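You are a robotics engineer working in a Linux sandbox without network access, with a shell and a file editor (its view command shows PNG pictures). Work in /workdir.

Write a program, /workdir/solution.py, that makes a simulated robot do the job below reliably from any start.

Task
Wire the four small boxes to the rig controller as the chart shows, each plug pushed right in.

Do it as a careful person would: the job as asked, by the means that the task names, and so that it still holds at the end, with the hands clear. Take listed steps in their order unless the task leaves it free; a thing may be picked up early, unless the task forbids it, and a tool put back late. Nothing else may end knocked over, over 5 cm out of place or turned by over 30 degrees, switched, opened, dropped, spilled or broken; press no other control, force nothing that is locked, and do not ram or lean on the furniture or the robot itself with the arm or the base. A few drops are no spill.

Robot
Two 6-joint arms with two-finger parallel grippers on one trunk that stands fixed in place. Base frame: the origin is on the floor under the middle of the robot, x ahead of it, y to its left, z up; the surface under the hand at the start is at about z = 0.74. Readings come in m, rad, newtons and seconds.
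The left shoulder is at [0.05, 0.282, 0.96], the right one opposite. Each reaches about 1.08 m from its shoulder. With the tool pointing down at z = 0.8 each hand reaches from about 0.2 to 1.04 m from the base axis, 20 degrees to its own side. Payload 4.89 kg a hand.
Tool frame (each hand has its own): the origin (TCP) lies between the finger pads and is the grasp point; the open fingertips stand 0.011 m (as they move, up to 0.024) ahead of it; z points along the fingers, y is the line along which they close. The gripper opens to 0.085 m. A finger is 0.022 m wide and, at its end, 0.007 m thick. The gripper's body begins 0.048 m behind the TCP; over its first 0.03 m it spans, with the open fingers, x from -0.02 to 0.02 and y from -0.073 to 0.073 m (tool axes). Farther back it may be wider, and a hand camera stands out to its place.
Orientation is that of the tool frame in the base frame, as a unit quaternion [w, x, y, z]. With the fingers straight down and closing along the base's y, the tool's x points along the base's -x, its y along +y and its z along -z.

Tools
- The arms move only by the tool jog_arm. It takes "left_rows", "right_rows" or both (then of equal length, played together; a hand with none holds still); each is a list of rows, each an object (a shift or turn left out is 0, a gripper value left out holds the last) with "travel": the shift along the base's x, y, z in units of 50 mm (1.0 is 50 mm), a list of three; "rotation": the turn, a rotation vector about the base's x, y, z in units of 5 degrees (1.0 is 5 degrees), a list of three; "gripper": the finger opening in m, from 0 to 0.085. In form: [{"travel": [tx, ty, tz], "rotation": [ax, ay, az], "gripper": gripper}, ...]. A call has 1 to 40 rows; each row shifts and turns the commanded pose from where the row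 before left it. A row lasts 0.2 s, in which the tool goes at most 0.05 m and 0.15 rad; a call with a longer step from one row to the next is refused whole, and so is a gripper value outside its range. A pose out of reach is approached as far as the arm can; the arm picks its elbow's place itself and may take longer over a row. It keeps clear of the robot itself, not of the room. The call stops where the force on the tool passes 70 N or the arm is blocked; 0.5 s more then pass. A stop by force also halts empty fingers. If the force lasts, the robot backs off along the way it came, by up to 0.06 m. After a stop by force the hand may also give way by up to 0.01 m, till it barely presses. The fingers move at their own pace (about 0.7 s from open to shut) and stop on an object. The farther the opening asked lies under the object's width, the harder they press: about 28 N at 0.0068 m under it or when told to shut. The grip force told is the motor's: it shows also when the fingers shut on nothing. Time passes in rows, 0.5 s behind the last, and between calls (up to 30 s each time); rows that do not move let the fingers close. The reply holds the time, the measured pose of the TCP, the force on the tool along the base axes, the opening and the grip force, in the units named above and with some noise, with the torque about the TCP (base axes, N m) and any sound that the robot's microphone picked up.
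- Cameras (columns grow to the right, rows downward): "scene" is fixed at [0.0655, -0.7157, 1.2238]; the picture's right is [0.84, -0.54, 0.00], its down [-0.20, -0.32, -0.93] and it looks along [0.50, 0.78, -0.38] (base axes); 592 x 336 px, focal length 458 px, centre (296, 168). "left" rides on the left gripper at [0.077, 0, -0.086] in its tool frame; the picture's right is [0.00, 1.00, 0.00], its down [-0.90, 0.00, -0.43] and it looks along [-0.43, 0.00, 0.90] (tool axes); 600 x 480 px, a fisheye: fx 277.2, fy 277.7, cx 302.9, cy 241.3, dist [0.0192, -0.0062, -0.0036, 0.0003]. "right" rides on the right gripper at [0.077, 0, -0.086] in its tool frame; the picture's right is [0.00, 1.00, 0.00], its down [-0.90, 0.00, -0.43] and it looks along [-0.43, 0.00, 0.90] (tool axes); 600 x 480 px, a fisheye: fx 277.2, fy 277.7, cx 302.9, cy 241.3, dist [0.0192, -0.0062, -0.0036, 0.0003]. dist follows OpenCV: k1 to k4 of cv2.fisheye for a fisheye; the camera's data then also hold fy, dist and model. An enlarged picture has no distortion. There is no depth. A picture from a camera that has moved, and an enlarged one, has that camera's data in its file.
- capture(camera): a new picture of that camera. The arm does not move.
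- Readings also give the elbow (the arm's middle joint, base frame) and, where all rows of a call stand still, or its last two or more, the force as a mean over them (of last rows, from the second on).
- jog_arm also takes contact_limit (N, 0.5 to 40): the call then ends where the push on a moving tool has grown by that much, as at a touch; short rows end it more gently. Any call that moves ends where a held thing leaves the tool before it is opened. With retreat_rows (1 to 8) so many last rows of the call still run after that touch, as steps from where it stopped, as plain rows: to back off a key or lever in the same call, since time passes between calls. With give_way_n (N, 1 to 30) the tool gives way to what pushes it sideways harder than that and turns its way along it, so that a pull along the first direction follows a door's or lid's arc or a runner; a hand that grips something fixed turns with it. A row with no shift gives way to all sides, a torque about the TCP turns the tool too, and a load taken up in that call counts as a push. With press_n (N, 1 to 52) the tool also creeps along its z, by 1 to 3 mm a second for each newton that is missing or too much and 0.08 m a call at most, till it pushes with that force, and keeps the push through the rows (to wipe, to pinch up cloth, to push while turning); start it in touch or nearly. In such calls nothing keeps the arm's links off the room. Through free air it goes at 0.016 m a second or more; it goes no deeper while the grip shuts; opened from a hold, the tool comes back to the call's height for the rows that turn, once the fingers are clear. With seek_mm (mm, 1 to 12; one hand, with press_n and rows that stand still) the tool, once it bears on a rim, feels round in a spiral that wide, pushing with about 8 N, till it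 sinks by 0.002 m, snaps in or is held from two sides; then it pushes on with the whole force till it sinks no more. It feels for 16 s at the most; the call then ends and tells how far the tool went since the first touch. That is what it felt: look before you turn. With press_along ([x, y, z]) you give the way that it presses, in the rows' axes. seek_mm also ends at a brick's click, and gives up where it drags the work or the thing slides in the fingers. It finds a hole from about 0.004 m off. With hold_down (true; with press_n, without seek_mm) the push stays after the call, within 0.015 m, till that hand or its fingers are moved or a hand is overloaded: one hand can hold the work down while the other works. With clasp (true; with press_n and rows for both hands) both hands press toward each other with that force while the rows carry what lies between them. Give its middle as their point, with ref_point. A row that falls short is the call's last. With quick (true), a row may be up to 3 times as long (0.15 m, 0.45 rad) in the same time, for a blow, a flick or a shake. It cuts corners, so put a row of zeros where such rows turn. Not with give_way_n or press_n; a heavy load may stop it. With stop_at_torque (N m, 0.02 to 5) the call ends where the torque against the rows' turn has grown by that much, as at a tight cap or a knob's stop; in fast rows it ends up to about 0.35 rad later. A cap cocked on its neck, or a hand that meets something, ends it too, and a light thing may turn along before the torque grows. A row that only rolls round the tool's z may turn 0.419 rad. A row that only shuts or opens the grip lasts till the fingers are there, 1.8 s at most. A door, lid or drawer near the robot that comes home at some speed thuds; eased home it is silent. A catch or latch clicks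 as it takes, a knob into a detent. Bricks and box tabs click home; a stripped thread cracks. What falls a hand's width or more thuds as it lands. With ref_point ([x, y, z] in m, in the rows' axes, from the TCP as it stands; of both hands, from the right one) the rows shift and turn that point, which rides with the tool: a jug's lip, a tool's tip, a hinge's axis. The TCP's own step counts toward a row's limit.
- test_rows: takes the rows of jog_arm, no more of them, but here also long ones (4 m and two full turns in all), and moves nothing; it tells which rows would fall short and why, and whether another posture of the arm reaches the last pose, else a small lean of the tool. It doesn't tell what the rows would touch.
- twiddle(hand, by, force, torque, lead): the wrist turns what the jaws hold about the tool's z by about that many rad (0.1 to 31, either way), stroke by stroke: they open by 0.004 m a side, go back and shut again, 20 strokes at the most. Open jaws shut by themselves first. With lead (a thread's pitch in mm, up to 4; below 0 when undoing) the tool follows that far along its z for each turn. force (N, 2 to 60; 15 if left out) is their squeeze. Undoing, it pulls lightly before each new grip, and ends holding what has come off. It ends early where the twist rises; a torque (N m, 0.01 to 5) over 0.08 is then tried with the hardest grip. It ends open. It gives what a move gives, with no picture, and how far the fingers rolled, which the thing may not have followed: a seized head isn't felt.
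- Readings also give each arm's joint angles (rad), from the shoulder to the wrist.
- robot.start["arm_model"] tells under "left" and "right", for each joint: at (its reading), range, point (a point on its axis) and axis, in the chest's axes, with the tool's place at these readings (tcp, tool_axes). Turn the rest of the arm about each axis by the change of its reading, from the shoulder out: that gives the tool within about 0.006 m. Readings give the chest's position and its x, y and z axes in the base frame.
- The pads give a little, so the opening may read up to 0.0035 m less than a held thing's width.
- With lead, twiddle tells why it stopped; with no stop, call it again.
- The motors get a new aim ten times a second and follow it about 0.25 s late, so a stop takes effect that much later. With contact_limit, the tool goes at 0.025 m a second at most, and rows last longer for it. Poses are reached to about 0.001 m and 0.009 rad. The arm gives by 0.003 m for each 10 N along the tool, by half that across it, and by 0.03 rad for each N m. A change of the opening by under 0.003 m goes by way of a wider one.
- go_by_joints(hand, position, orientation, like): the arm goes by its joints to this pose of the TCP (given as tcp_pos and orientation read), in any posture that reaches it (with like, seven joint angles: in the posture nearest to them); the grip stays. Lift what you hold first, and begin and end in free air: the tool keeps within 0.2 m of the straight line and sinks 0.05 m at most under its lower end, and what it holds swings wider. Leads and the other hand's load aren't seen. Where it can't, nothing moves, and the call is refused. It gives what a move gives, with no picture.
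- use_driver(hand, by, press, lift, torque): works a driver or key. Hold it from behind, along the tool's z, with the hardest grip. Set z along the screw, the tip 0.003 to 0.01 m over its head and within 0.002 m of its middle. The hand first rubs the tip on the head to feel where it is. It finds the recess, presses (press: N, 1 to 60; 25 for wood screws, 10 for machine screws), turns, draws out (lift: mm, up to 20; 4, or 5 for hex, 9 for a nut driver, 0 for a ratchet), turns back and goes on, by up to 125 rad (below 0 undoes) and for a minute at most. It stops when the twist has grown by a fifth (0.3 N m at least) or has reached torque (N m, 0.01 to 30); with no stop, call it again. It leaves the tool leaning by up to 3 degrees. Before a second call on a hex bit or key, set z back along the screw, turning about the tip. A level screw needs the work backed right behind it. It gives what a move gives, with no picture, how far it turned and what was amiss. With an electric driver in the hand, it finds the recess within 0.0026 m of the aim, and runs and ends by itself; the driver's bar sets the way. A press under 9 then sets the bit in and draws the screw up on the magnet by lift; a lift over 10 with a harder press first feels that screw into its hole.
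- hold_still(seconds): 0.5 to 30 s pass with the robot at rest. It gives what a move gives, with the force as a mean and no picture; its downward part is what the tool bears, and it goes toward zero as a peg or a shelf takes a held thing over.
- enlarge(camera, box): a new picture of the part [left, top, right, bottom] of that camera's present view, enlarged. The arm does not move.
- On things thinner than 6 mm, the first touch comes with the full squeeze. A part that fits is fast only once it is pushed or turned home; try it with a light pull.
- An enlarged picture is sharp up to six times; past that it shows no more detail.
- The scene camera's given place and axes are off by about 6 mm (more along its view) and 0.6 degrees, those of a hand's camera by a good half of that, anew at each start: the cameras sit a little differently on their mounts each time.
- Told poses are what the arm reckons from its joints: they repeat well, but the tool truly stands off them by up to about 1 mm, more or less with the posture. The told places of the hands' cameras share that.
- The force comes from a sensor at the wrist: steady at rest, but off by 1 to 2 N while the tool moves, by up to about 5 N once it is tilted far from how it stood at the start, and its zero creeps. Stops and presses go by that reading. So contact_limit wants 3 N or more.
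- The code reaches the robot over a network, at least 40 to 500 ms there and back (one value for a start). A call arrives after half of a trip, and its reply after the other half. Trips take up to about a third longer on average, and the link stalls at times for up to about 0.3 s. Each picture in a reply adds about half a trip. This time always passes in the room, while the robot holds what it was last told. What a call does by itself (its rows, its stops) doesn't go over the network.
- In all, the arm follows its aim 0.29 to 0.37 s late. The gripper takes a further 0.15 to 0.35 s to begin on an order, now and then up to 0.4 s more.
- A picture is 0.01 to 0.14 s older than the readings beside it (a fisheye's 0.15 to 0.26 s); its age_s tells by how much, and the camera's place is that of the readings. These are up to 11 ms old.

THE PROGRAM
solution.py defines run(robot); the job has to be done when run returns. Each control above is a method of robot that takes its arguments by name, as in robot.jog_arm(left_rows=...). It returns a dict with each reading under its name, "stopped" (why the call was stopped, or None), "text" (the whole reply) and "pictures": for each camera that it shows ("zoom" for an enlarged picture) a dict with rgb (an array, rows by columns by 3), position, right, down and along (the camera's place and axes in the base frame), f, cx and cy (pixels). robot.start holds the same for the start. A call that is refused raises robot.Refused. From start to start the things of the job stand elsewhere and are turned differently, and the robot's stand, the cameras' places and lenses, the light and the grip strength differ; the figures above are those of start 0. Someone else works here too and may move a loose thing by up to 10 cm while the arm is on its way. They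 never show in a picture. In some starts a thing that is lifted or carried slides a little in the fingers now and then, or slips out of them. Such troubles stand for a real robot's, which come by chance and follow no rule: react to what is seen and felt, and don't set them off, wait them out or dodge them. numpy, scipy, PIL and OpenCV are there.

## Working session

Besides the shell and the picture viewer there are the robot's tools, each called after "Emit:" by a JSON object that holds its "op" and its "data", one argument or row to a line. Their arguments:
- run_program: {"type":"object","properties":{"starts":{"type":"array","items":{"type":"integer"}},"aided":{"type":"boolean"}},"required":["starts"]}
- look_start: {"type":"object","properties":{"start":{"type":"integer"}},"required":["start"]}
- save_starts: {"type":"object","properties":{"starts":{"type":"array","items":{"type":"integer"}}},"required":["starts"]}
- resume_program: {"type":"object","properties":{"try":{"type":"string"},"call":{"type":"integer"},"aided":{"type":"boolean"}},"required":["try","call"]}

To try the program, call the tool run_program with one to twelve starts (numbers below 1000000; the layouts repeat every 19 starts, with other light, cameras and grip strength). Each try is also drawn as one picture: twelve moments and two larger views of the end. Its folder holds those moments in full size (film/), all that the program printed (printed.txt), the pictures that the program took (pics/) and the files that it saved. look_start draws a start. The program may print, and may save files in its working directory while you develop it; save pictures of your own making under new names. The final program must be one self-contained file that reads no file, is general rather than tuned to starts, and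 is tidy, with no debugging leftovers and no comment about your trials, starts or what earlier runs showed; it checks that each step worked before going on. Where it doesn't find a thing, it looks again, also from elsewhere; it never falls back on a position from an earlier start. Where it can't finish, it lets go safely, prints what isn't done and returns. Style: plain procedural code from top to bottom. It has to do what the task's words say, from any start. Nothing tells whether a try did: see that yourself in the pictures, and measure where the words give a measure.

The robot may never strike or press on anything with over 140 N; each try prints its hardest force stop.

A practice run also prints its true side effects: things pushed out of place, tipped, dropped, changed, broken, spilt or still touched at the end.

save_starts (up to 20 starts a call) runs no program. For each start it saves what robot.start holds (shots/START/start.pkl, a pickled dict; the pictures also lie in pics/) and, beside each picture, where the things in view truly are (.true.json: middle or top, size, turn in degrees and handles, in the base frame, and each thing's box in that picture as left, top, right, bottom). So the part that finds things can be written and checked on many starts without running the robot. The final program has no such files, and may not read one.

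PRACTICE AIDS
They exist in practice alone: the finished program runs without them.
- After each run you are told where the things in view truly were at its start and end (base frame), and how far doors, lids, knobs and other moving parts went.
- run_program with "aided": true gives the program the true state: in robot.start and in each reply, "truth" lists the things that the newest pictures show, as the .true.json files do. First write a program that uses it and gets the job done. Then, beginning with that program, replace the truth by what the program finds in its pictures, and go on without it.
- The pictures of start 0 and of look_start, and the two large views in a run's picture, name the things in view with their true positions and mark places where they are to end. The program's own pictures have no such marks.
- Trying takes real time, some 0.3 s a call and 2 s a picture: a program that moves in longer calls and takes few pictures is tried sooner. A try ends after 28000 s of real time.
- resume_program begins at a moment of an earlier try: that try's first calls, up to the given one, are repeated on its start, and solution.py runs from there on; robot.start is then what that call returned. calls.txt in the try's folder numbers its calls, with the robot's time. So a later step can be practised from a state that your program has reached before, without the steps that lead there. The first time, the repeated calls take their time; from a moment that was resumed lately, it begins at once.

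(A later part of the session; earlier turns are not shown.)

```bash
cd /workdir && cat build.py && sed -n 1,330p solution.py
```

```text
import sys
final = "final" in sys.argv
parts = ["p1.py"] + ([] if final else ["dbg.py"]) + ["p2.py", "p3.py", "p4.py", "p5.py"] + [a for a in sys.argv[1:] if a.endswith(".py")]
text = "".join(open(p).read() for p in parts)
if final:
    text = "".join(l for l in text.splitlines(True) if not l.rstrip().endswith("#DBG"))
open("solution.py", "w").write(text)
compile(text, "solution.py", "exec")
print(len(text.splitlines()), "lines")
"""Wire the four small boxes to the rig controller.

The program finds the rig, then repeats: look at the leads from above, plan an order in which no finger
meets another lead and no two leads get knotted, and make the plan's first move.

Lengths are in metres. Once the rig is found, places are given in its frame: the origin lies on the table
under the middle of the controller's front, x points into the sockets, y to the left and z up. A plug's
place is (x, y, z, yaw) of the middle of its body.
"""
from dataclasses import dataclass
from functools import lru_cache
from heapq import heappop, heappush
from itertools import combinations, count, islice, permutations, product, takewhile
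from types import SimpleNamespace

import cv2
import numpy as np
from scipy import ndimage, sparse
from scipy.optimize import least_squares
from scipy.sparse.csgraph import dijkstra
from scipy.spatial.distance import cdist
from scipy.spatial.transform import Rotation

# The chart: each lead's two sockets (left one first), with the sizes of its plugs and of the sockets' rims.
LEADS = {
    "blue": {"sockets": ("FORCE", "B"), "width": 0.015, "height": 0.015, "pin": 0.030, "rim": (0.0081,)},
    "white": {"sockets": ("CAMERA", "C"), "width": 0.018, "height": 0.012, "pin": 0.009, "rim": (0.0138, 0.0063)},
    "green": {"sockets": ("D", "GRIPPER"), "width": 0.016, "height": 0.014, "pin": 0.013, "rim": (0.0136, 0.0097)},
    "orange": {"sockets": ("F", "STOP"), "width": 0.013, "height": 0.013, "pin": 0.0095, "rim": (0.0072,)},
}
COLOUR_OF = {name: colour for colour, lead in LEADS.items() for name in lead["sockets"]}
SOCKET_Y = {"FORCE": 0.2555, "CAMERA": 0.178, "B": 0.06, "C": 0.02,
            "D": -0.02, "F": -0.10, "GRIPPER": -0.178, "STOP": -0.2555}
SOCKET_Z, RIG_TOP, TABLE_Z = 0.040, 0.095, 0.74
BODY, BOOT, CABLE = 0.032, 0.010, 0.30
GRIP_BACK, FINGER_PLAY, FINGER_TIP, WRIST_TURN = 0.006, 0.005, 0.024, 2.0
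AHEAD, LEFT, UP = np.eye(3)


# ---------------------------------------------------------------- geometry and pictures

def turned(yaw, pitch=0.0):
    """Axes turned about the vertical and then raised at the front."""
    return Rotation.from_euler("ZY", [yaw, -pitch]).as_matrix()


def tool_axes(yaw, tilt=0.0):
    """The tool pointing down, with its camera behind it and its fingers leaning forward by the tilt."""
    return turned(yaw, tilt) @ np.diag([-1.0, 1.0, -1.0])


def heading(yaw):
    return np.array([np.cos(yaw), np.sin(yaw)])


def ramp(value, low, high):
    return np.clip((value - low) / (high - low), 0.0, 1.0)


def plane(xs, ys, z):
    x, y = np.meshgrid(xs, ys, indexing="ij")
    return np.dstack([x, y, np.full_like(x, z)])


def side_of(colour):
    return 1 if SOCKET_Y[LEADS[colour]["sockets"][0]] > 0 else -1


def socket_place(name):
    return np.array([0.0, SOCKET_Y[name], SOCKET_Z])


def home_place(name):
    return -BODY / 2, SOCKET_Y[name], SOCKET_Z, 0.0


def is_lying(place):
    return place[2] < SOCKET_Z / 2


def project(pic, points):
    """Pixels at which a picture shows these points."""
    c = (np.asarray(points) - pic["position"]) @ pic["axes"]
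    if pic.get("model") == "fisheye":
        radius = np.maximum(np.hypot(c[..., 0], c[..., 1]), 1e-9)
        angle = np.arctan2(radius, c[..., 2])
        scale = angle * np.polyval([*pic["dist"][::-1], 1.0], angle ** 2) / radius
    else:
        scale = 1.0 / np.maximum(c[..., 2], 1e-6)
    return np.stack([pic["cx"] + pic["f"] * c[..., 0] * scale,
                     pic["cy"] + pic.get("fy", pic["f"]) * c[..., 1] * scale], axis=-1)


def reframed(pic, origin, yaw):
    """The picture with its camera's place and axes in a frame that is shifted, and turned about the vertical."""
    axes = turned(yaw)
    return dict(pic, position=(pic["position"] - origin) @ axes, axes=axes.T @ pic["axes"])


def sample(image, pixels):
    pixels = np.asarray(pixels, np.float32)
    return cv2.remap(image, pixels[..., 0], pixels[..., 1], cv2.INTER_LINEAR, borderMode=cv2.BORDER_REPLICATE)


def log_colours(pic):
    return np.log(cv2.GaussianBlur(pic["rgb"].astype(np.float32), (0, 0), 0.7) + 8.0)


def at_height(points, eye, seen_at, height):
    """Where the lines of sight through points (x, y) at one height pass another height."""
    return eye[:2] + (points - eye[:2]) * np.asarray((eye[2] - height) / (eye[2] - seen_at))[..., None]


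# ---------------------------------------------------------------- moving and looking

def new_hand(robot, name, side):
    """A hand's last readings, the frame it works in, and its camera in the tool's frame."""
    hand = SimpleNamespace(robot=robot, name=name, side=side, reply=robot.start,
                           origin=np.zeros(3), frame=np.eye(3), mount=np.zeros(6))
    position, axes = tool_pose(hand)
    pic = placed(hand, robot.start["pictures"][name])
    hand.lens = dict(pic, position=(pic["position"] - position) @ axes, axes=axes.T @ pic["axes"], tool=np.eye(3))
    return hand


def reading(hand, name):
    return hand.reply[f"{hand.name}_{name}"]


def tool_pose(hand):
    axes = Rotation.from_quat(np.roll(reading(hand, "orientation"), -1)).as_matrix()
    return (np.asarray(reading(hand, "tcp_pos")) - hand.origin) @ hand.frame, hand.frame.T @ axes


def jog(hand, rows, **options):
    hand.reply = hand.robot.jog_arm(**{f"{hand.name}_rows": rows}, **options)
    return hand.reply


def rows_through(hand, stops, step=0.04, opening=None):
    """Rows that lead through (position, axes) stops in straight lines."""
    rows = []
    for (position, axes), (next_position, next_axes) in zip([tool_pose(hand)] + stops, stops):
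        shift = hand.frame @ (next_position - position)
        turn = hand.frame @ Rotation.from_matrix(next_axes @ axes.T).as_rotvec()
        parts = int(max(np.linalg.norm(shift) / step, np.linalg.norm(turn) / 0.12)) + 1
        row = {"travel": (shift / parts / 0.05).tolist(), "rotation": (np.degrees(turn) / parts / 5).tolist()}
        rows += [row if opening is None else dict(row, gripper=opening)] * parts
    return rows


def move(hand, stops, step=0.04, opening=None, **options):
    """Go through the stops, and tell whether the last one was reached."""
    rows = rows_through(hand, stops, step, opening)
    for first in range(0, len(rows), 40):
        if jog(hand, rows[first:first + 40], **options)["stopped"]:
            return False
    return np.linalg.norm(tool_pose(hand)[0] - stops[-1][0]) < 0.005


def travel(hand, position, axes, opening=None):
    """Go to a pose by way of a height at which the fingers pass over the rig."""
    here, here_axes = tool_pose(hand)
    clear = TABLE_Z - hand.origin[2] + RIG_TOP + 0.05
    stops = [(np.r_[here[:2], max(here[2], clear)], here_axes), (np.r_[position[:2], max(position[2], clear)], axes)]
    return move(hand, stops + [(np.asarray(position), axes)], opening=opening)


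def park(hand):
    travel(hand, (np.array([0.42, 0.45 * hand.side, 1.02]) - hand.origin) @ hand.frame, tool_axes(0.0))


def remounted(pic, mount):
    """The picture with its camera shifted and turned on the tool by a small correction."""
    tool = pic["tool"]
    turn = tool @ Rotation.from_rotvec(mount[3:]).as_matrix() @ tool.T
    return dict(pic, position=pic["position"] + tool @ mount[:3], axes=turn @ pic["axes"])


def placed(hand, pic):
    """The picture with its camera's place and axes in the hand's frame."""
    axes = hand.frame.T @ np.column_stack([pic["right"], pic["down"], pic["along"]])
    position = (np.asarray(pic["position"]) - hand.origin) @ hand.frame
    return remounted(dict(pic, position=position, axes=axes, tool=tool_pose(hand)[1]), hand.mount)


def zoom(hand, point, size):
    """An enlarged picture of so many pixels round a point, taken at rest."""
    hand.reply = hand.robot.hold_still(seconds=0.5)
    position, axes = tool_pose(hand)
    pixel = project(remounted(hand.lens, hand.mount), (np.asarray(point) - position) @ axes)
    left, top = np.clip(pixel - size / 2, 0, np.array(hand.lens["rgb"].shape[1::-1]) - size).astype(int).tolist()
    reply = hand.robot.enlarge(camera=hand.name, box=[left, top, left + size, top + size])
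    return placed(hand, reply["pictures"]["zoom"])


# ---------------------------------------------------------------- finding the rig

def match_boxes(pics):
    """The rig's (x, y, yaw) at which its blue, red and yellow boxes best fit the pictures, and how well."""
    across, height = [g.ravel() for g in np.meshgrid(np.linspace(-0.025, 0.025, 5), [0.004, 0.012, 0.025, 0.06])]
    ground, maps = plane(np.arange(0.33, 0.52, 0.004), np.arange(-0.25, 0.25, 0.004), TABLE_Z), []
    for pic in pics:
        colours = log_colours(pic)
        table = sample(colours, project(pic, ground))
        r, g, b = np.moveaxis(colours - np.median(table[table[..., 1] > 3.5], axis=0), -1, 0)
        lit = np.maximum(np.maximum(r, g), b) > -1.3
        maps.append({"FORCE": ramp(b - r, 0.25, 0.55) * lit, "GRIPPER": ramp(r - g, 0.6, 0.9) * lit,
                     "STOP": ramp(g - b, 0.5, 0.8) * (r - g < 0.7) * lit})
    best = np.array([0.58, 0.0, 0.0])
    for spans, counts in (((0.22, 0.3, 0.24), (38, 51, 13)), ((0.014, 0.014, 0.04), (15, 15, 17))):
        grid = np.meshgrid(*[middle + np.linspace(-span, span, n) for middle, span, n in zip(best, spans, counts)])
        x, y, yaw = [g.ravel() for g in grid]
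        ahead = np.stack([np.cos(yaw), np.sin(yaw), 0 * yaw], axis=-1)[:, None]
        middle = np.stack([x, y, np.full_like(x, TABLE_Z)], axis=-1)[:, None]
        scores = 0.0
        for (pic, shown), name in product(zip(pics, maps), maps[0]):
            foot = middle + (SOCKET_Y[name] + across[:, None]) * np.cross(UP, ahead)
            face, before = foot + height[:, None] * UP, foot[:, :10] - height[:10, None] * ahead
            on_face, on_table = [sample(np.float32(shown[name]), project(pic, p)).mean(1) for p in (face, before)]
            scores = scores + (on_face - on_table) / (3 * len(pics))
        best = np.array([x, y, yaw])[:, scores.argmax()]
    return best, scores.max()


def find_socket(pic, name):
    """The pixel of a socket's middle, from its bright rim; None if it doesn't show."""
    rim, step, reach = LEADS[COLOUR_OF[name]]["rim"], 0.00015, 135
    half = int((max(rim) / 2 + 0.0015) / step)
    across, height = np.meshgrid(*[np.arange(-half - reach, half + reach + 1) * step] * 2)
    pixels = project(pic, socket_place(name) + across[..., None] * LEFT + height[..., None] * UP)
    seen = sample(log_colours(pic).mean(2), pixels)
    across, height = across[reach:-reach, reach:-reach], height[reach:-reach, reach:-reach]
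    if len(rim) == 1:
        out = np.hypot(across, height) - rim[0] / 2
    else:
        out = np.maximum(abs(across) - rim[0] / 2, abs(height) - rim[1] / 2)
    matches = []
    for panel in (0.0, 0.4, 1.0):
        model = cv2.GaussianBlur(np.float32(np.where(abs(out) < 0.0003, 1.0, panel * (out > 0))), (0, 0), 1.2)
        matches.append(cv2.matchTemplate(seen, model, cv2.TM_CCOEFF_NORMED, mask=np.float32(abs(out) < 0.0014)))
    match = np.nan_to_num(matches, posinf=0.0, neginf=0.0).max(axis=0)
    row, col = np.unravel_index(match.argmax(), match.shape)
    return pixels[row + half, col + half] if 0.7 < match[row, col] < 1.01 else None


def fit_rig(pics):
    """Corrections to the rig's place, its yaw and the camera's mount that fit pictures of named sockets, or None.
    Each fit tells better where to seek the sockets for the next."""
    def corrected(pic, fix):
        return reframed(remounted(pic, fix[4:]), fix[:3], fix[3])

    def misfit(fix):
        misses = [(project(corrected(pic, fix), socket_place(name)) - pixel) / pic["f"] for name, pic, pixel in sights]
        return np.r_[fix[4:] / 0.004, np.ravel(misses) / 0.0012]

    best = np.zeros(10)
    for least in (2, 4, 7):
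        sights = [(name, pic, find_socket(corrected(pic, best), name)) for name, pic in pics]
        sights = [sight for sight in sights if sight[2] is not None]
        if len(sights) < least:
            return None
        best = least_squares(misfit, best, x_scale=1e-3, loss="soft_l1", f_scale=2.0).x
    return best if np.median(abs(misfit(best))) < 2.0 else None


def measure_rig(hand):
    """Look at the sockets from several sides and correct the hand's frame and mount; tell whether that worked."""
    names, pics = ("FORCE", "CAMERA", "B") if hand.side > 0 else ("STOP", "GRIPPER", "F"), []
    for y, back, yaw, tilt in ((0.25, 0.04, -30, 25), (0.16, 0.08, 0, 0), (0.14, 0.04, 0, 38),
                               (0.10, 0.04, 30, 15), (0.07, 0.03, 0, 15)):
        travel(hand, [-back, hand.side * y, 0.135], tool_axes(np.radians(hand.side * yaw), np.radians(tilt)), 0.085)
        for name in names:
            if abs(SOCKET_Y[name] - hand.side * y) < 0.14:
                pics.append((name, zoom(hand, socket_place(name), 100)))
    fix = fit_rig(pics)
    if fix is not None:
        hand.origin, hand.frame, hand.mount = hand.origin + hand.frame @ fix[:3], hand.frame @ turned(fix[3]), fix[4:]
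    return fix is not None


def find_rig(hands):
    """Give each hand the rig's frame, trying from other places if the rig isn't made out."""
    for x, y, z in ((0.42, 0.02, 0.98), (0.36, 0.12, 1.05), (0.46, -0.08, 1.05)):
        pics = []
        for hand in hands:
            hand.origin, hand.frame, hand.mount = np.zeros(3), np.eye(3), np.zeros(6)
            here, axes = tool_pose(hand)
            move(hand, [(np.r_[x, here[1:]], axes), (np.array([x, y + 0.17 * hand.side, z]), tool_axes(0.0))])
        for hand in hands:
            pics.append(placed(hand, hand.robot.capture(camera=hand.name)["pictures"][hand.name]))
        (rig_x, rig_y, rig_yaw), score = match_boxes(pics)
        if score < 0.25:
            continue
        for hand in hands:
            hand.origin, hand.frame = np.array([rig_x, rig_y, TABLE_Z]), turned(rig_yaw)
            park(hand)
        measured = []
        for hand in hands:
            measured.append(measure_rig(hand))
            park(hand)
        if all(measured):
            return True
    return False


# ---------------------------------------------------------------- seeing the leads from above

MAP_CORNER, MAP_SHAPE, MAP_STEP, MAP_Z = np.array([-0.37, -0.38]), (380, 760), 0.001, 0.005
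PLUG_POINTS, CABLE_POINTS = 16, 76


@dataclass(eq=False)
class Lead:
    """A lead's two plug places, and points (x, y, z, half width) along it from one pin's tip to the other's."""
    colour: str
    ends: tuple
    line: np.ndarray
    seen: bool


def colour_scores(seen, step, table):
    """How much each cell of a map of log colours looks like each lead; table marks cells that are mostly table.
    A lead ends where its tint falls to half of the strongest nearby, so glare and shade matter little."""
    def square(size):
        return np.ones((int(size / step) | 1,) * 2, np.uint8)

    level = np.median(seen[table], axis=0)
    r, g, b = np.moveaxis(seen - level, -1, 0)
    light = (r + b) / 2
```

```bash
cd /workdir && sed -n 330,690p solution.py
```

```text
    light = (r + b) / 2
    usual = cv2.medianBlur(np.uint8(np.clip(light * 100 + 150, 0, 255)), len(square(0.06))) / 100 - 1.495
    around = np.maximum(np.maximum(usual, cv2.morphologyEx(light, cv2.MORPH_OPEN, square(0.028))), -0.15)
    least_light = np.clip(0.5 * (np.log(263) - level[::2].mean() - around), 0.06, 0.18)
    tints = {"blue": (np.minimum(b - r, 2.5 * (b - g)), 0.45),
             "white": (np.minimum(light - around, 4 * (np.minimum(r, b + 0.06) - g)), least_light),
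             "green": (np.minimum(g - r, 2.5 * (g - b)), 0.18),
             "orange": (np.minimum(r - g, 2.5 * (g - b)), 0.22)}
    return {colour: np.float32(ramp(tint / np.maximum(cv2.dilate(tint, square(0.007)), least), 0.35, 0.65))
            for colour, (tint, least) in tints.items()}


def lead_maps(tiles):
    """One map of the table for each lead's colour, from pictures of its right and left half."""
    ground = plane(*[corner + MAP_STEP * np.arange(n) for corner, n in zip(MAP_CORNER, MAP_SHAPE)], MAP_Z)
    halves = [colour_scores(sample(log_colours(pic), project(pic, part)), MAP_STEP,
                            (abs(part[..., 0] + 0.14) < 0.11) & (abs(part[..., 1]) < 0.3))
              for pic, part in zip(tiles, np.split(ground, 2, axis=1))]
    return {colour: np.hstack([half[colour] for half in halves]) * (ground[..., 0] < 0) for colour in LEADS}


def on_map(image, points):
    return ndimage.map_coordinates(image, ((np.asarray(points) - MAP_CORNER) / MAP_STEP).T, order=1)


def lying_plugs(maps, colour, taken):
    """The best matches (x, y, yaw) of a plug's outline on the map, apart from those that are already taken."""
    hidden = np.maximum.reduce([maps[other] for other in LEADS if other != colour])
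    own, hidden = [cv2.resize(m, None, fx=0.5, fy=0.5, interpolation=cv2.INTER_AREA) for m in (maps[colour], hidden)]
    x, y = np.meshgrid(*[np.arange(-20, 21) * 2 * MAP_STEP] * 2, indexing="ij")
    best, best_yaw = np.zeros_like(own), np.zeros_like(own)
    for yaw in np.radians(np.arange(-180, 180, 5)):
        along, across = x * np.cos(yaw) + y * np.sin(yaw), abs(y * np.cos(yaw) - x * np.sin(yaw))
        out = np.maximum(abs(along) - BODY / 2, across - LEADS[colour]["width"] / 2)
        body = ramp(-out, -0.001, 0.001) * (1 + (across > 0.0035))
        tail = ramp(-across, -0.003, -0.001) * (along < -BODY / 2) * (along > -0.036)
        margin = ramp(out, 0.001, 0.003) * (out < 0.007) * (across > 0.006)
        front = (along > BODY / 2 + 0.002) * (along < 0.036) * (across < 0.003)
        inside = 0.7 * body / body.sum() + 0.3 * tail / tail.sum()
        outside = 0.8 * margin / margin.sum() + 0.1 * front / front.sum()
        match = cv2.filter2D(own, -1, inside - outside) + 0.4 * cv2.filter2D(hidden, -1, inside)
        best_yaw[match > best] = yaw
        best = np.maximum(best, match)
    cells = plane(*[c + MAP_STEP * (2 * np.arange(n) + 0.5) for c, n in zip(MAP_CORNER, own.shape)], 0.0)[..., :2]
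    best[cells[..., 0] < -0.29] = 0.0
    plugs = []
    while len(taken) + len(plugs) < 2:
        for plug in taken + plugs:
            along, across = np.moveaxis((cells - plug[:2]) @ turned(plug[2])[:2, :2], -1, 0)
            best[(abs(along + 0.004) < 0.034) & (abs(across) < 0.012)] = 0.0
        cell = np.unravel_index(best.argmax(), best.shape)
        if best[cell] < 0.5:
            break
        plugs.append(np.r_[cells[cell], best_yaw[cell]])
    return plugs


def resampled(line, points):
    run = np.r_[0, np.cumsum(np.linalg.norm(np.diff(line, axis=0), axis=1))]
    return np.stack([np.interp(np.linspace(0, run[-1], points), run, column) for column in line.T], axis=1)


def trace_cable(maps, colour, start, end):
    """The cheapest way on the map along the lead's colour from one boot to the other."""
    lit = np.maximum(cv2.GaussianBlur(maps[colour], (0, 0), 1.0), 0.2 * np.maximum.reduce(list(maps.values())))
    cost = 1.0 / (0.005 + lit.ravel() ** 2)
    cell = np.arange(cost.size).reshape(MAP_SHAPE)
    links = [(cell[1:], cell[:-1], 1.0), (cell[:, 1:], cell[:, :-1], 1.0),
             (cell[1:, 1:], cell[:-1, :-1], 1.41), (cell[1:, :-1], cell[:-1, 1:], 1.41)]
    weights = np.concatenate([(step * (cost[a] + cost[b])).ravel() for a, b, step in links])
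    pairs = tuple(np.concatenate([link[k].ravel() for link in links]) for k in (0, 1))
    first, last = [cell[tuple(np.clip((p - MAP_CORNER) / MAP_STEP, 0, np.array(MAP_SHAPE) - 1).astype(int))]
                   for p in (start, end)]
    graph = sparse.csr_matrix((weights, pairs), (cost.size, cost.size))
    before = dijkstra(graph, directed=False, indices=last, return_predecessors=True)[1]
    way = [first]
    while way[-1] != last:
        way.append(before[way[-1]])
    line = MAP_CORNER + MAP_STEP * np.stack(np.unravel_index(way, MAP_SHAPE), axis=1)
    return resampled(ndimage.gaussian_filter1d(line, 4, axis=0, mode="nearest"), CABLE_POINTS)


def boot_of(place):
    return np.array(place[:2]) - (BODY / 2 + BOOT) * heading(place[3])


def cable_heights(ends):
    """A cable leaves each plug level and sags to the table."""
    run = np.linspace(0, CABLE, CABLE_POINTS)
    return 0.002 + sum((end[2] - 0.002) * np.cos(np.pi / 2 * ramp(s, 0.0, 0.03 + 3.3 * end[2])) ** 2
                       for end, s in zip(ends, (run, run[::-1])))


def bent_cable(ends):
    """The way of least bending that a cable can take between two plugs."""
    share, orders = (np.arange(CABLE_POINTS - 1) + 0.5) / (CABLE_POINTS - 1), np.arange(1, 6)
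    even_turn = ends[0][3] + np.pi + (np.pi + ends[1][3] - ends[0][3]) * share
    waves, bends = np.sin(np.pi * np.outer(share, orders)) / orders, np.zeros(len(orders))
    first, last = [boot_of(end) for end in ends]
    for _ in range(5):
        steps = CABLE / len(share) * heading(even_turn + waves @ bends)
        slopes, miss = np.array([-steps[1], steps[0]]) @ waves, last - first - steps.sum(axis=1)
        bends = slopes.T @ np.linalg.solve(slopes @ slopes.T + 1e-6 * np.eye(2), slopes @ bends + miss)
    return np.cumsum(np.vstack([first, steps.T]), axis=0)


def lead_through(colour, ends, cable, seen):
    along = np.linspace(BODY / 2 + LEADS[colour]["pin"], -BODY / 2 - BOOT, PLUG_POINTS, endpoint=False)
    half = np.where(abs(along) <= BODY / 2, LEADS[colour]["width"] / 2, 0.004)
    first, last = [np.c_[end[:2] + np.outer(along, heading(end[3])), np.full_like(along, end[2]), half] for end in ends]
    middle = np.c_[cable, cable_heights(ends), np.full(CABLE_POINTS, 0.002)]
    return Lead(colour, tuple(ends), np.vstack([first, middle, last[::-1]]), seen)


def without_pins(lead):
    """A lead's line between the fronts of its plugs: a cable across a bare pin slips off, so it doesn't count."""
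    pin = LEADS[lead.colour]["pin"]
    points = int(PLUG_POINTS * pin / (pin + BODY + BOOT)) + 2
    return lead.line[points:-points]


def crossings(a, b):
    """For each crossing of two lines: the nearest point of each, and from which side (1 or -1) b passes a."""
    da, db, gap = np.diff(a[:, :2], axis=0)[:, None], np.diff(b[:, :2], axis=0), b[:-1, :2] - a[:-1, None, :2]
    det, s, t = [u[..., 0] * v[..., 1] - u[..., 1] * v[..., 0] for u, v in ((da, db), (gap, db), (gap, da))]
    s, t = [share / np.where(det == 0, 1e-15, det) for share in (s, t)]
    return [(i + round(s[i, j]), j + round(t[i, j]), int(np.sign(det[i, j])))
            for i, j in zip(*np.nonzero((s >= 0) & (s < 1) & (t >= 0) & (t < 1)))]


def read_lead(maps, eye, colour, filled):
    """A lead as the maps show it, or None if a plug doesn't show. A cable that can't be followed is guessed."""
    ends, taken = [None, None], []
    for end, name in enumerate(LEADS[colour]["sockets"]):
        if name in filled:
            body = plane(-np.arange(0.014, 0.065, 0.001), SOCKET_Y[name] + np.array([-0.0045, 0.0, 0.0045]), 0.0)
            body = at_height(body[..., :2], eye, SOCKET_Z + 0.004, MAP_Z)
            shown = ndimage.uniform_filter1d(on_map(maps[colour], body).mean(axis=0), 15)
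            if shown.max() > 0.55:
                ends[end] = home_place(name)
                taken.append(np.r_[at_height(np.array(ends[end][:2]), eye, SOCKET_Z, MAP_Z), 0.0])
    height = LEADS[colour]["height"] / 2
    for plug in lying_plugs(maps, colour, taken):
        ends[ends.index(None)] = (*at_height(plug[:2], eye, MAP_Z, height), height, plug[2])
    if None in ends:
        return None
    cable = trace_cable(maps, colour, *[at_height(boot_of(end), eye, end[2], MAP_Z) for end in ends])
    cable = at_height(cable, eye, MAP_Z, cable_heights(ends))
    x, y = np.vstack([ends[0][:2], cable, ends[1][:2]]).T
    if not taken and x @ np.roll(y, -1) < y @ np.roll(x, -1):
        ends, cable = ends[::-1], cable[::-1]
    seen = abs(np.linalg.norm(np.diff(cable, axis=0), axis=1).sum() - CABLE) < 0.035
    return lead_through(colour, ends, cable if seen else bent_cable(ends), seen)


def read_crossings(maps, eye, leads):
    """For each lead, the sides (1 or -1) from which it passes under each other lead; the upper one is raised there."""
    under = dict.fromkeys(permutations(leads, 2), ())
    for a, b in combinations(leads.values(), 2):
        lines = {lead: without_pins(lead) for lead in (a, b)}
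        flat = [at_height(line[:, :2], eye, line[:, 2], MAP_Z) for line in lines.values()]
        for i, j, side in crossings(*flat):
            shown = []
            for lead, k in ((a, i), (b, j)):
                on_plug = lines[lead][k, 3] > 0.003
                shown.append(max(on_map(maps[lead.colour], [(flat[0][i] + flat[1][j]) / 2])[0], 0.35 * on_plug))
            (top, k), (low, n) = ((a, i), (b, j)) if shown[0] > shown[1] else ((b, j), (a, i))
            under[low.colour, top.colour] += (side if top is a else -side,)
            away = np.linalg.norm(top.line[:, :2] - lines[top][k, :2], axis=1)
            top.line[:, 2] = np.maximum(top.line[:, 2], lines[low][n, 2:].sum() + 0.002 - 0.15 * away)
    return under


def survey(hand, filled):
    """The leads by colour and their crossings, seen from above; from other places too if one isn't made out."""
    views = []
    for x, y, z in ((-0.06, 0.0, 0.415), (0.0, 0.1, 0.45), (-0.1, -0.1, 0.45)):
        travel(hand, [x, y, z], tool_axes(0.0))
        tiles = [zoom(hand, [-0.17, side * 0.175, 0.0], 220 + int(300 * abs(y))) for side in (-1, 1)]
        maps, eye = lead_maps(tiles), tiles[0]["position"]
        leads = {colour: lead for colour in LEADS if (lead := read_lead(maps, eye, colour, filled))}
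        views.append((leads, read_crossings(maps, eye, leads)))
        if sum(lead.seen for lead in leads.values()) == len(LEADS):
            break
    return max(views, key=lambda view: sum(2 + lead.seen for lead in view[0].values()))


# ---------------------------------------------------------------- planning the next move

# Corners of the gripper and its camera in the tool's frame.
HAND_CORNERS = np.array([(x, side * y, z) for side in (-1, 1) for x, y, z in (
    (-0.011, 0.021, 0.024), (-0.02, 0.04, -0.025), (-0.02, 0.066, -0.055), (-0.037, 0.066, -0.07),
    (0.02, 0.066, -0.055), (0.1, 0.03, -0.07))])


def grip_position(place, tilt, lift):
    """Where the TCP holds a plug, with the fingertips that far above the plug's underside."""
    height = FINGER_TIP * np.cos(tilt) + 0.011 * np.sin(tilt) + lift - min(place[2], 0.0075)
    return place[:3] - GRIP_BACK * turned(place[3])[:, 0] - tool_axes(place[3], tilt)[:, 2] * height / np.cos(tilt)


@lru_cache(maxsize=None)
def clear_tilts(place):
    """The tilts at which the gripper on a plug keeps off the rig, the best first."""
    tilts = []
    for tilt in np.radians([6, 10, 14, 19, 24, 30, 0, -8, -16, -24]):
        corners = grip_position(place, tilt, 0.0) + HAND_CORNERS @ tool_axes(place[3], tilt).T
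        if abs(place[3]) <= WRIST_TURN and corners[corners[:, 2] < RIG_TOP, 0].max() < -0.004:
            tilts.append(tilt)
    return tilts


@lru_cache(maxsize=None)
def foreseen(colour, ends):
    return lead_through(colour, ends, bent_cable(ends), False)


def beside(anchor, end, ahead, aside, height):
    """The place of a loose plug so far ahead and aside of the lead's other plug, turned as its cable turns it."""
    side = -1 if end else 1
    splay = np.radians(250 * aside + 500 * max(-ahead, 0.05) - 40)
    x, y = anchor[:2] + ahead * heading(anchor[3]) + side * aside * heading(anchor[3] + np.pi / 2)
    return x, y, height, anchor[3] + side * splay


@lru_cache(maxsize=None)
def moved(lead, end, place):
    """The lead once one end is taken to a place: a loose other end is dragged if far off, and springs outward."""
    other = lead.ends[1 - end]
    if is_lying(other):
        ahead, aside, _ = np.subtract(other[:3], place[:3]) @ turned(place[3]) * [1, 1 if end else -1, 0]
        ahead, aside = np.array([ahead, aside]) * min(1.0, 0.22 / np.hypot(ahead, aside))
        spring = 0.5 * max(-0.6 * ahead - aside, 0.0)
        other = beside(place, 1 - end, ahead + spring, aside + spring, other[2])
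    return foreseen(lead.colour, (other, place) if end else (place, other))


@lru_cache(maxsize=None)
def room_beside(colour, place, lead):
    """How near a lead's raised parts, and its flat lying parts, come to a plug and the open fingers round it."""
    line = lead.line
    if place in lead.ends:
        line = line[:-PLUG_POINTS - 12] if lead.ends.index(place) else line[PLUG_POINTS + 12:]
    x, y, z, half = line.T
    cos, sin = heading(place[3])
    along, across = (x - place[0]) * cos + (y - place[1]) * sin, abs((y - place[1]) * cos - (x - place[0]) * sin)
    width, pin = LEADS[colour]["width"], LEADS[colour]["pin"]
    span = width / 2 + FINGER_PLAY + 0.007 + 0.4 * np.maximum(z - place[2] - 0.02, 0.0)
    gaps = np.minimum(np.maximum(abs(along + GRIP_BACK) - 0.012, across - span),
                      np.maximum(abs(along - pin / 2) - (BODY + pin) / 2 + 0.003, across)) - half
    flat = (z < 0.0035) & lead.seen
    return gaps[~flat & (z > place[2] - 0.015)].min(initial=1.0), gaps[flat & is_lying(place)].min(initial=1.0)


def crowding(colour, place, lead, certain):
    """The trouble that a lead is likely to make for fingers at a place."""
    raised, flat = room_beside(colour, place, lead)
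    margin = 0.008 if certain or not is_lying(place) else 0.02
    closeness = min(max(1 - raised / margin, 0.0), 1.2)
    return 3.0 * closeness ** 2 + 0.2 * (flat < 0.003) + 8.0 * (certain and raised < 0.002)


@lru_cache(maxsize=None)
def meetings(a, b):
    """For each crossing of two leads: how many points along the first it is, and from which side the second passes."""
    coarse = [np.vstack([line[:-1:3], line[-1]]) for line in map(without_pins, (a, b))]
    return [(min(3 * i, len(without_pins(a)) - 1), side) for i, _, side in crossings(*coarse)]


def dragging(lead, end, new, other):
    """The trouble of moving a lead under a loose one, which is taken along if it lies over the boot or over a part
    that travels far."""
    if cdist([boot_of(lead.ends[end])], other.line[:, :2]).min() < 0.025:
        return 1.5
    ways = np.linalg.norm(without_pins(new) - without_pins(lead), axis=1)
    return 0.1 + 1.4 * ramp(max((ways[i] for i, _ in meetings(lead, other)), default=0.0), 0.04, 0.14)


@lru_cache(maxsize=None)
def move_past(lead, end, place, other, beneath, above):
    """The trouble that a move risks with another lead, and the lead's passes beneath and above that one afterwards.
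    A carried plug passes over all else, so its lead stays under what it was under. Leads that each pass under the
    other are knotted."""
    colour, new = lead.colour, moved(lead, end, place)
    trouble = crowding(colour, lead.ends[end], other, lead.seen and other.seen)
    trouble += crowding(colour, place, other, other.seen) + (room_beside(colour, place, other)[1] < 0.003)
    if beneath and not above and any(map(is_lying, other.ends)):
        trouble += dragging(lead, end, new, other)
    above = tuple(side for _, side in meetings(new, other))
    if not beneath or not (above or sum(beneath)):
        return trouble, (), above
    turns = sum(above) + sum(beneath)
    if turns:
        trouble += 1.5 if any(map(is_lying, new.ends + other.ends)) else 8.0
    return trouble, beneath, (np.sign(turns),) * abs(turns)


def after_move(leads, under, step):
    """The leads and crossings after a move, and the trouble it risks, counted in extra moves."""
    colour, end, place = step
    lead, under = leads[colour], dict(under)
    start = lead.ends[end]
    trouble = 3.0 * (not clear_tilts(start)) + 0.3 * (abs(start[3]) > 1.2) + crowding(colour, start, lead, lead.seen)
    for other in leads:
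        if other != colour:
            passes = under[colour, other], under[other, colour]
            risk, under[colour, other], under[other, colour] = move_past(lead, end, place, leads[other], *passes)
            trouble += risk
    return {**leads, colour: moved(lead, end, place)}, under, trouble


def plugging_moves(leads):
    """Moves, as (colour, end, place), that take a loose plug to its socket."""
    return [(colour, end, home_place(name)) for colour, lead in leads.items()
            for end, name in enumerate(LEADS[colour]["sockets"]) if is_lying(lead.ends[end])]


def laying_moves(lead, end, history, origin):
    """Moves that lay a plug down at a fresh spot from which its cable won't pull or spring it away. The spot is
    not so close before a shoulder that the arm would meet the trunk."""
    other = lead.ends[1 - end]
    used = np.array([lead.ends[end]] + [step[2] for step in history if step[:2] == (lead.colour, end)])
    moves = []
    for ahead, aside in product(np.arange(-0.08 if is_lying(other) else -0.14, 0.07, 0.02), np.arange(0.05, 0.2, 0.02)):
        x, y, _, yaw = place = beside(other, end, ahead, aside, LEADS[lead.colour]["height"] / 2)
        at_ease = aside > -0.7 * ahead and np.hypot(ahead, aside) < 0.21 and abs(yaw) < 1.1
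        fresh = np.linalg.norm(used[:, :2] - (x, y), axis=1).min() > 0.015
        nearest = max(np.interp(abs(origin[1] + y), [0.15, 0.25, 0.33], [0.26, 0.33, 0.37]) - origin[0], -0.2)
        if at_ease and fresh and nearest < x < -0.04 - LEADS[lead.colour]["pin"] and abs(y) < 0.28:
            moves.append((lead.colour, end, place))
    return moves


def helping_moves(leads, history, origin):
    """Laying moves of the leads that have a loose plug, and of those that come close to them."""
    loose = np.vstack([lead.line[:, :2] for lead in leads.values() if any(map(is_lying, lead.ends))])
    near = [lead for lead in leads.values() if cdist(lead.line[:, :2], loose).min() < 0.03]
    return [step for lead, end in product(near, (0, 1)) for step in laying_moves(lead, end, history, origin)]


@lru_cache(maxsize=None)
def trouble_ahead(a, b, a_under, b_under):
    """The least trouble that two leads make for each other if their loose plugs are just plugged in."""
    troubles = []
    for lead, other, passes in ((a, b, (a_under, b_under)), (b, a, (b_under, a_under))):
        for _, end, place in plugging_moves({lead.colour: lead}):
            trouble, *after = move_past(lead, end, place, other, *passes)
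            troubles.append(trouble + trouble_ahead(moved(lead, end, place), other, *after))
    return min(troubles, default=0.0)


def detour_cost(leads, step, history):
    """What it counts to lay a plug down. That gets dearer each time on a side, so as not to go round in circles."""
    colour, end, place = step
    if not is_lying(place):
        return 0.0
    detours = sum(is_lying(earlier[2]) and side_of(earlier[0]) == side_of(colour) for earlier in history)
    return (1.0 if is_lying(leads[colour].ends[end]) else 2.5) + 0.2 * detours ** 3


def best_move(leads, under, choices, history, origin):
```

```bash
cd /workdir && sed -n 690,1000p solution.py
```

```text
def best_move(leads, under, choices, history, origin):
    """Of the choices, the one that begins the least troublesome way to plug all in; None if there is none.
    The search lays loose plugs aside only where trouble lies ahead. If it runs long, the best guess so far is taken."""
    for remembered in (foreseen, moved, room_beside, meetings, move_past, trouble_ahead):
        remembered.cache_clear()
    queue, known, serial, branchings = [(0.0, 0, 0.0, None, leads, under)], set(), count(1), 0
    least, guess = np.inf, None
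    while queue and len(known) < 5000:
        outlook, _, so_far, first, leads, under = heappop(queue)
        key = (*leads.values(), *under.values())
        if key in known:
            continue
        known.add(key)
        steps = plugging_moves(leads) if first else choices
        if not steps:
            return first
        if first and outlook > so_far + 0.9 and branchings < 100:
            branchings += 1
            steps += [step for step in helping_moves(leads, history, origin) if is_lying(leads[step[0]].ends[step[1]])]
        for step in steps:
            new, passes, trouble = after_move(leads, under, step)
            cost = so_far + trouble + detour_cost(leads, step, history)
            if not first:
                tries_in_a_row = len(list(takewhile(lambda earlier: earlier[:2] == step[:2], history[::-1])))
                cost = 1.05 * cost + 0.1 * tries_in_a_row ** 2
            ahead = [trouble_ahead(new[a], new[b], passes[a, b], passes[b, a]) for a, b in combinations(new, 2)]
            if cost + sum(ahead) < least:
                least, guess = cost + sum(ahead), first or step
            outlook = cost + sum(min(trouble, 2.5) for trouble in ahead)
            heappush(queue, (outlook, -next(serial), cost, first or step, new, passes))
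    return guess


# ---------------------------------------------------------------- handling a plug

def fit_plug(pic, colour, place, turns):
    """The place near this one at which a plug's outline best matches a close picture, how well it matches,
    and whether another lead shows where the fingers would come down."""
    lead, step, pic = LEADS[colour], 0.0005, reframed(pic, place[:3], place[3])
    ground = plane(*[np.arange(-100, 101) * step] * 2, 0.0)
    scores = colour_scores(sample(log_colours(pic), project(pic, ground)), step, ground[..., 0] < 0.01)
    ways = np.array([way for way in product((-1, 0, 1), repeat=3) if any(way)])
    corners = ways[ways.all(axis=1)] * (np.array([BODY, lead["width"], lead["height"]]) / 2 - 0.003)
    surface = (corners[:, None] + 0.003 * ways / np.linalg.norm(ways, axis=1)[:, None]).reshape(-1, 3)
    disc = cv2.getStructuringElement(cv2.MORPH_ELLIPSE, (11, 11))
    matches = []
    for turn in turns:
        points = surface @ turned(turn).T
        flat = at_height(points[:, :2], pic["position"], points[:, 2], 0.0) / step + 60
        body = np.zeros((121, 121), np.float32)
        cv2.fillConvexPoly(body, cv2.convexHull(np.int32(flat[:, ::-1] * 16)), 1.0, shift=4)
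        inside, outside = body - cv2.erode(body, disc), cv2.dilate(body, disc) - body
        model = inside / inside.sum() - outside / outside.sum()
        matches.append(cv2.matchTemplate(np.float32(scores[colour]), model, cv2.TM_CCORR))
    best, row, col = np.unravel_index(np.argmax(matches), np.shape(matches))
    shift = ground[row + 60, col + 60]
    along, across, _ = np.moveaxis((ground - shift) @ turned(turns[best]), -1, 0)
    fingers = (abs(along + GRIP_BACK + 0.003) < 0.014) & (abs(across) < lead["width"] / 2 + FINGER_PLAY + 0.008)
    cluttered = max(scores[other][fingers].mean() for other in LEADS if other != colour) > 0.01
    return (*(place[:3] + turned(place[3]) @ shift), place[3] + turns[best]), matches[best][row, col], cluttered


def is_holding(hand, grip):
    return abs(reading(hand, "opening") - grip.width) < 0.0035


def let_go(hand, colour):
    """Open a little and draw the fingers back, away from the rig."""
    jog(hand, [{"gripper": LEADS[colour]["width"] + 0.008}])
    here, axes = tool_pose(hand)
    move(hand, [(here + axes @ [0.005, 0.0, -0.004], axes), (here + axes @ [0.005, 0.0, -0.06], axes)], step=0.015)


def reaches(hand, place, tilt):
    goal, axes = grip_position(place, tilt, 0.0) - 0.004 * AHEAD, tool_axes(place[3], tilt)
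    rows = rows_through(hand, [(goal - 0.06 * axes[:, 2], axes), (goal, axes)], step=0.1)
    return "short" not in hand.robot.test_rows(**{f"{hand.name}_rows": rows})["text"]


def take(hand, colour, place, tries):
    """Grip a plug, leaning differently at each try. Gives the grip (the plug's middle in the tool's frame, the tool's
    tilt, and the width between the fingers, which tells if the plug is on its side), or None with the hand empty."""
    tilts = list(islice((tilt for tilt in clear_tilts(place) if reaches(hand, place, tilt)), 1 + tries % 3))
    if not tilts:
        return None
    width, tilt = LEADS[colour]["width"], tilts[-1]
    if not travel(hand, grip_position(place, tilt, 0.06), tool_axes(place[3], tilt), width + 2 * FINGER_PLAY):
        return None
    pic = zoom(hand, place[:3], 170)
    found, match, cluttered = fit_plug(pic, colour, place, np.radians(np.arange(-16, 17)))
    if match < 0.4 or np.linalg.norm(np.subtract(found, place)[:2]) > 0.012:
        return None
    goal, axes = grip_position(found, tilt, 0.005 if cluttered else 0.001), tool_axes(found[3], tilt)
    move(hand, [(goal - 0.055 * axes[:, 2], axes)])
    if not move(hand, [(goal, axes)], step=0.005, contact_limit=5):
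        here = tool_pose(hand)[0]
        if np.linalg.norm(here - goal) > 0.005:
            move(hand, [(here - 0.06 * axes[:, 2], axes)], step=0.015)
            return None
        move(hand, [(here + 0.001 * UP, axes)])
    jog(hand, [{"gripper": 0.0}])
    here, axes = tool_pose(hand)
    for held in (width, LEADS[colour]["height"]):
        if abs(reading(hand, "opening") - held) <= 0.001:
            return SimpleNamespace(middle=(found[:3] - here) @ axes * [1, 0, 1], tilt=tilt, width=held)
    let_go(hand, colour)
    return None


def rake(hand, place):
    """Hook the shut fingers over a plug's boot and draw it away from the rig, to where the gripper has room."""
    x, y = boot_of(place)
    goal, axes = grip_position((min(x + 0.03, -BODY / 2), y, place[2], 0.0), 0.25, 0.002), tool_axes(0.0, 0.25)
    if travel(hand, goal + 0.06 * UP, axes, 0.0):
        move(hand, [(goal, axes)], step=0.005, contact_limit=5)
        move(hand, [(tool_pose(hand)[0] - 0.065 * AHEAD, axes)], step=0.01, contact_limit=5)
        move(hand, [(tool_pose(hand)[0] + 0.06 * UP, axes)], step=0.015)


def carry(hand, grip, place, roll=0.0):
    """Lift the plug over the other leads and bring it down at a place; stop if it is lost or its cable pulls."""
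    here, axes = tool_pose(hand)
    next_axes = Rotation.from_rotvec(roll * turned(place[3])[:, 0]).as_matrix() @ tool_axes(place[3], grip.tilt)
    goal = place[:3] - next_axes @ grip.middle
    height = max(0.066 - (axes @ grip.middle)[2], here[2])
    stops = [(here + axes[:, 2] * (height - here[2]) / axes[2, 2], axes), (np.r_[goal[:2], height], next_axes)]
    return move(hand, stops + [(goal, next_axes)], step=0.02, contact_limit=6)


def lay_down(hand, colour, grip, spots, roll=0.0):
    """Lay the plug at the first of these spots that it can be brought to, and let go."""
    for spot in spots:
        if not is_holding(hand, grip):
            break
        carry(hand, grip, spot, roll)
        here, axes = tool_pose(hand)
        if is_lying(here + axes @ grip.middle):
            break
    let_go(hand, colour)


def draw_out(hand, colour):
    """Pull the held plug straight back until its pin is clear of the rig."""
    here, axes = tool_pose(hand)
    clear = min(here[0], -BODY - LEADS[colour]["pin"] - 0.005)
    move(hand, [(np.r_[clear, here[1:]], axes)], step=0.005, contact_limit=40)


def press_home(hand, force):
    """Press the held plug into the socket that it has entered, then ease off; tell whether it snapped."""
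    ahead = hand.frame[:, 0].tolist()
    pressed = jog(hand, [{}] * 14, press_n=force, press_along=ahead)
    eased = jog(hand, [{}] * 7, press_n=3, press_along=ahead)
    return "snap" in pressed["text"] + eased["text"]


def push_in(hand, name, grip):
    """Bring the held plug to its socket, feel it in and press it; tell whether it snapped or went all the way."""
    pin, axes = LEADS[COLOUR_OF[name]]["pin"], tool_axes(0.0, grip.tilt)
    x, y, z, yaw = home_place(name)
    home = (x, y, z) - axes @ grip.middle
    if grip.tilt not in clear_tilts(home_place(name)) or not carry(hand, grip, (x - pin - 0.012, y, z, yaw)):
        return False
    move(hand, [(home - (pin + 0.003) * AHEAD, axes)], step=0.005, contact_limit=5)
    if not is_holding(hand, grip):
        return False
    snapped = "snap" in jog(hand, [{}] * 3, press_n=20, seek_mm=5, press_along=hand.frame[:, 0].tolist())["text"]
    if snapped or home[0] - tool_pose(hand)[0][0] < pin - 0.004:
        snapped |= press_home(hand, min(reading(hand, "grasp_force"), 35) if snapped else 35)
    return snapped or abs(home[0] - tool_pose(hand)[0][0]) < 0.002


def seen_gap(hand, name):
    """How far the plug in a socket stands off the rig, by its rear edge as seen from straight above;
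    None if no plug shows there."""
    colour, step = COLOUR_OF[name], 0.00025
    travel(hand, [0.042, SOCKET_Y[name], 0.165], tool_axes(0.0))
    pic = zoom(hand, [-BODY, SOCKET_Y[name], SOCKET_Z], 140)
    along, across = np.arange(-0.09, 0.0, step), np.arange(-0.04, 0.04, step)
    ground = plane(along, SOCKET_Y[name] + across, SOCKET_Z + 0.002)
    score = colour_scores(sample(log_colours(pic), project(pic, ground)), step, ground[..., 0] < -0.01)[colour]
    shoulders = (abs(across) > 0.0045) & (abs(across) < LEADS[colour]["width"] / 2)
    strips = [score[:, np.roll(shoulders, aside)].mean(axis=1) for aside in range(-12, 13)]
    rise = np.max([np.correlate(strip, np.repeat([-1, 1], 24) / 24, "same") for strip in strips], axis=0)
    gaps = -BODY - along + 0.0005
    rise[(gaps < -0.003) | (gaps > LEADS[colour]["pin"] - 0.002)] = 0.0
    return gaps[rise.argmax()] if rise.max() > 0.45 else None


def note_socket(hand, name, filled, most):
    """Note whether a socket holds its plug, and with it the gap, up to a limit, that shows with the plug right in."""
    gap = seen_gap(hand, name)
    if gap is None:
        filled.pop(name, None)
    else:
        filled[name] = min(gap, most)


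def make_move(hand, leads, under, step, history, filled):
    """Take a plug to its socket or to a spot on the table. One that won't go in is laid down for a fresh grip.
    One that points away from the rig is gripped backwards and turned as far as the wrist allows. One that is on its
    side is set on an edge, each time the other one, to fall flat."""
    def free_spot():
        aside = best_move(leads, under, laying_moves(leads[colour], end, history, hand.origin), history, hand.origin)
        return aside[2] if aside else start

    colour, end, place = step
    name, start = LEADS[colour]["sockets"][end], leads[colour].ends[end]
    backwards = np.sign(start[3]) * (abs(start[3]) > WRIST_TURN)
    start = (*start[:3], start[3] - np.pi * backwards)
    tries = sum(earlier[:2] == step[:2] for earlier in history)
    grip = take(hand, colour, start, tries)
    if grip is None:
        note_socket(hand, name, filled, 0.0)
        if name not in filled and not clear_tilts(start):
            rake(hand, leads[colour].ends[end])
        return
    if backwards:
        x, y, z, _ = free_spot()
        lay_down(hand, colour, grip, [(min(x, -0.1), y, z, -backwards * WRIST_TURN), start])
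    elif is_lying(start) and grip.width != LEADS[colour]["width"]:
        x, y, _, _ = free_spot()
        lay_down(hand, colour, grip, [(min(x, -0.09), np.clip(y, -0.2, 0.2), 0.016, 0.0)], 0.7 * (-1) ** tries)
    elif is_lying(place):
        if not is_lying(start):
            draw_out(hand, colour)
        lay_down(hand, colour, grip, [place, start] if is_lying(start) else [place])
    elif push_in(hand, name, grip):
        let_go(hand, colour)
    else:
        draw_out(hand, colour)
        lay_down(hand, colour, grip, [free_spot(), start])
    if not (is_lying(start) and is_lying(place)):
        note_socket(hand, name, filled, 0.0)


# ---------------------------------------------------------------- the job

def hand_for(hands, colour):
    """The hand on a lead's side of the rig, with the other one out of its way."""
    hand, other = hands[::side_of(colour)]
    park(other)
    return hand


def check_sockets(hands, filled, tries):
    """Look at each plug closely and press home any that has crept out. Gives the sockets that weren't in order."""
    amiss = []
    for colour, lead in LEADS.items():
        hand = hand_for(hands, colour)
        for name in lead["sockets"]:
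            gap = seen_gap(hand, name)
            if gap is None or name not in filled or gap > filled[name] + 0.0007:
                amiss.append(name)
                if gap is not None and take(hand, colour, (-BODY / 2 - gap, *home_place(name)[1:]), tries):
                    press_home(hand, 35)
                    let_go(hand, colour)
                    note_socket(hand, name, filled, 0.001)
                elif gap is None:
                    filled.pop(name, None)
    return amiss


def wire(hands, filled):
    """Move plugs until all eight are seen to be right in. Gives the sockets for which that isn't so."""
    hand, history, checks = hands[1], [], 0
    while checks < 5:
        leads, under = survey(hand, filled)
        choices = plugging_moves(leads)
        if choices and len(history) < 40:
            if len(history) < 34:
                choices += helping_moves(leads, history, hand.origin)
            step = best_move(leads, under, choices, history, hand.origin)
            hand = hand_for(hands, step[0])
            make_move(hand, leads, under, step, history, filled)
            history.append(step)
        else:
            amiss = check_sockets(hands, filled, checks)
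            hand, checks = hands[1], checks + 1
            if not amiss:
                break
    return amiss


def give_up(hand):
    """Lower whatever the hand holds until it rests, and open."""
    if reading(hand, "grasp_force") > 5:
        here, axes = tool_pose(hand)
        move(hand, [(np.r_[here[:2], FINGER_TIP + 0.003], axes)], step=0.01, contact_limit=4)
        jog(hand, [{"gripper": reading(hand, "opening") + 0.008}])


def run(robot):
    hands, filled = [new_hand(robot, "left", 1), new_hand(robot, "right", -1)], {}
    try:
        if not find_rig(hands):
            print("Not done: the rig wasn't found, so nothing is wired.")
        elif amiss := wire(hands, filled):
            print("Not done: no plug is seen to be right in at", ", ".join(amiss))
        else:
            print("Done: all eight plugs are right in.")
    except robot.Refused as refusal:
        empty = [name for name in SOCKET_Y if name not in filled]
        print(f"Not done: a call was refused ({refusal}). Sockets still empty:", ", ".join(empty))
        for hand in hands:
            give_up(hand)
    for hand in hands:
        park(hand)
```

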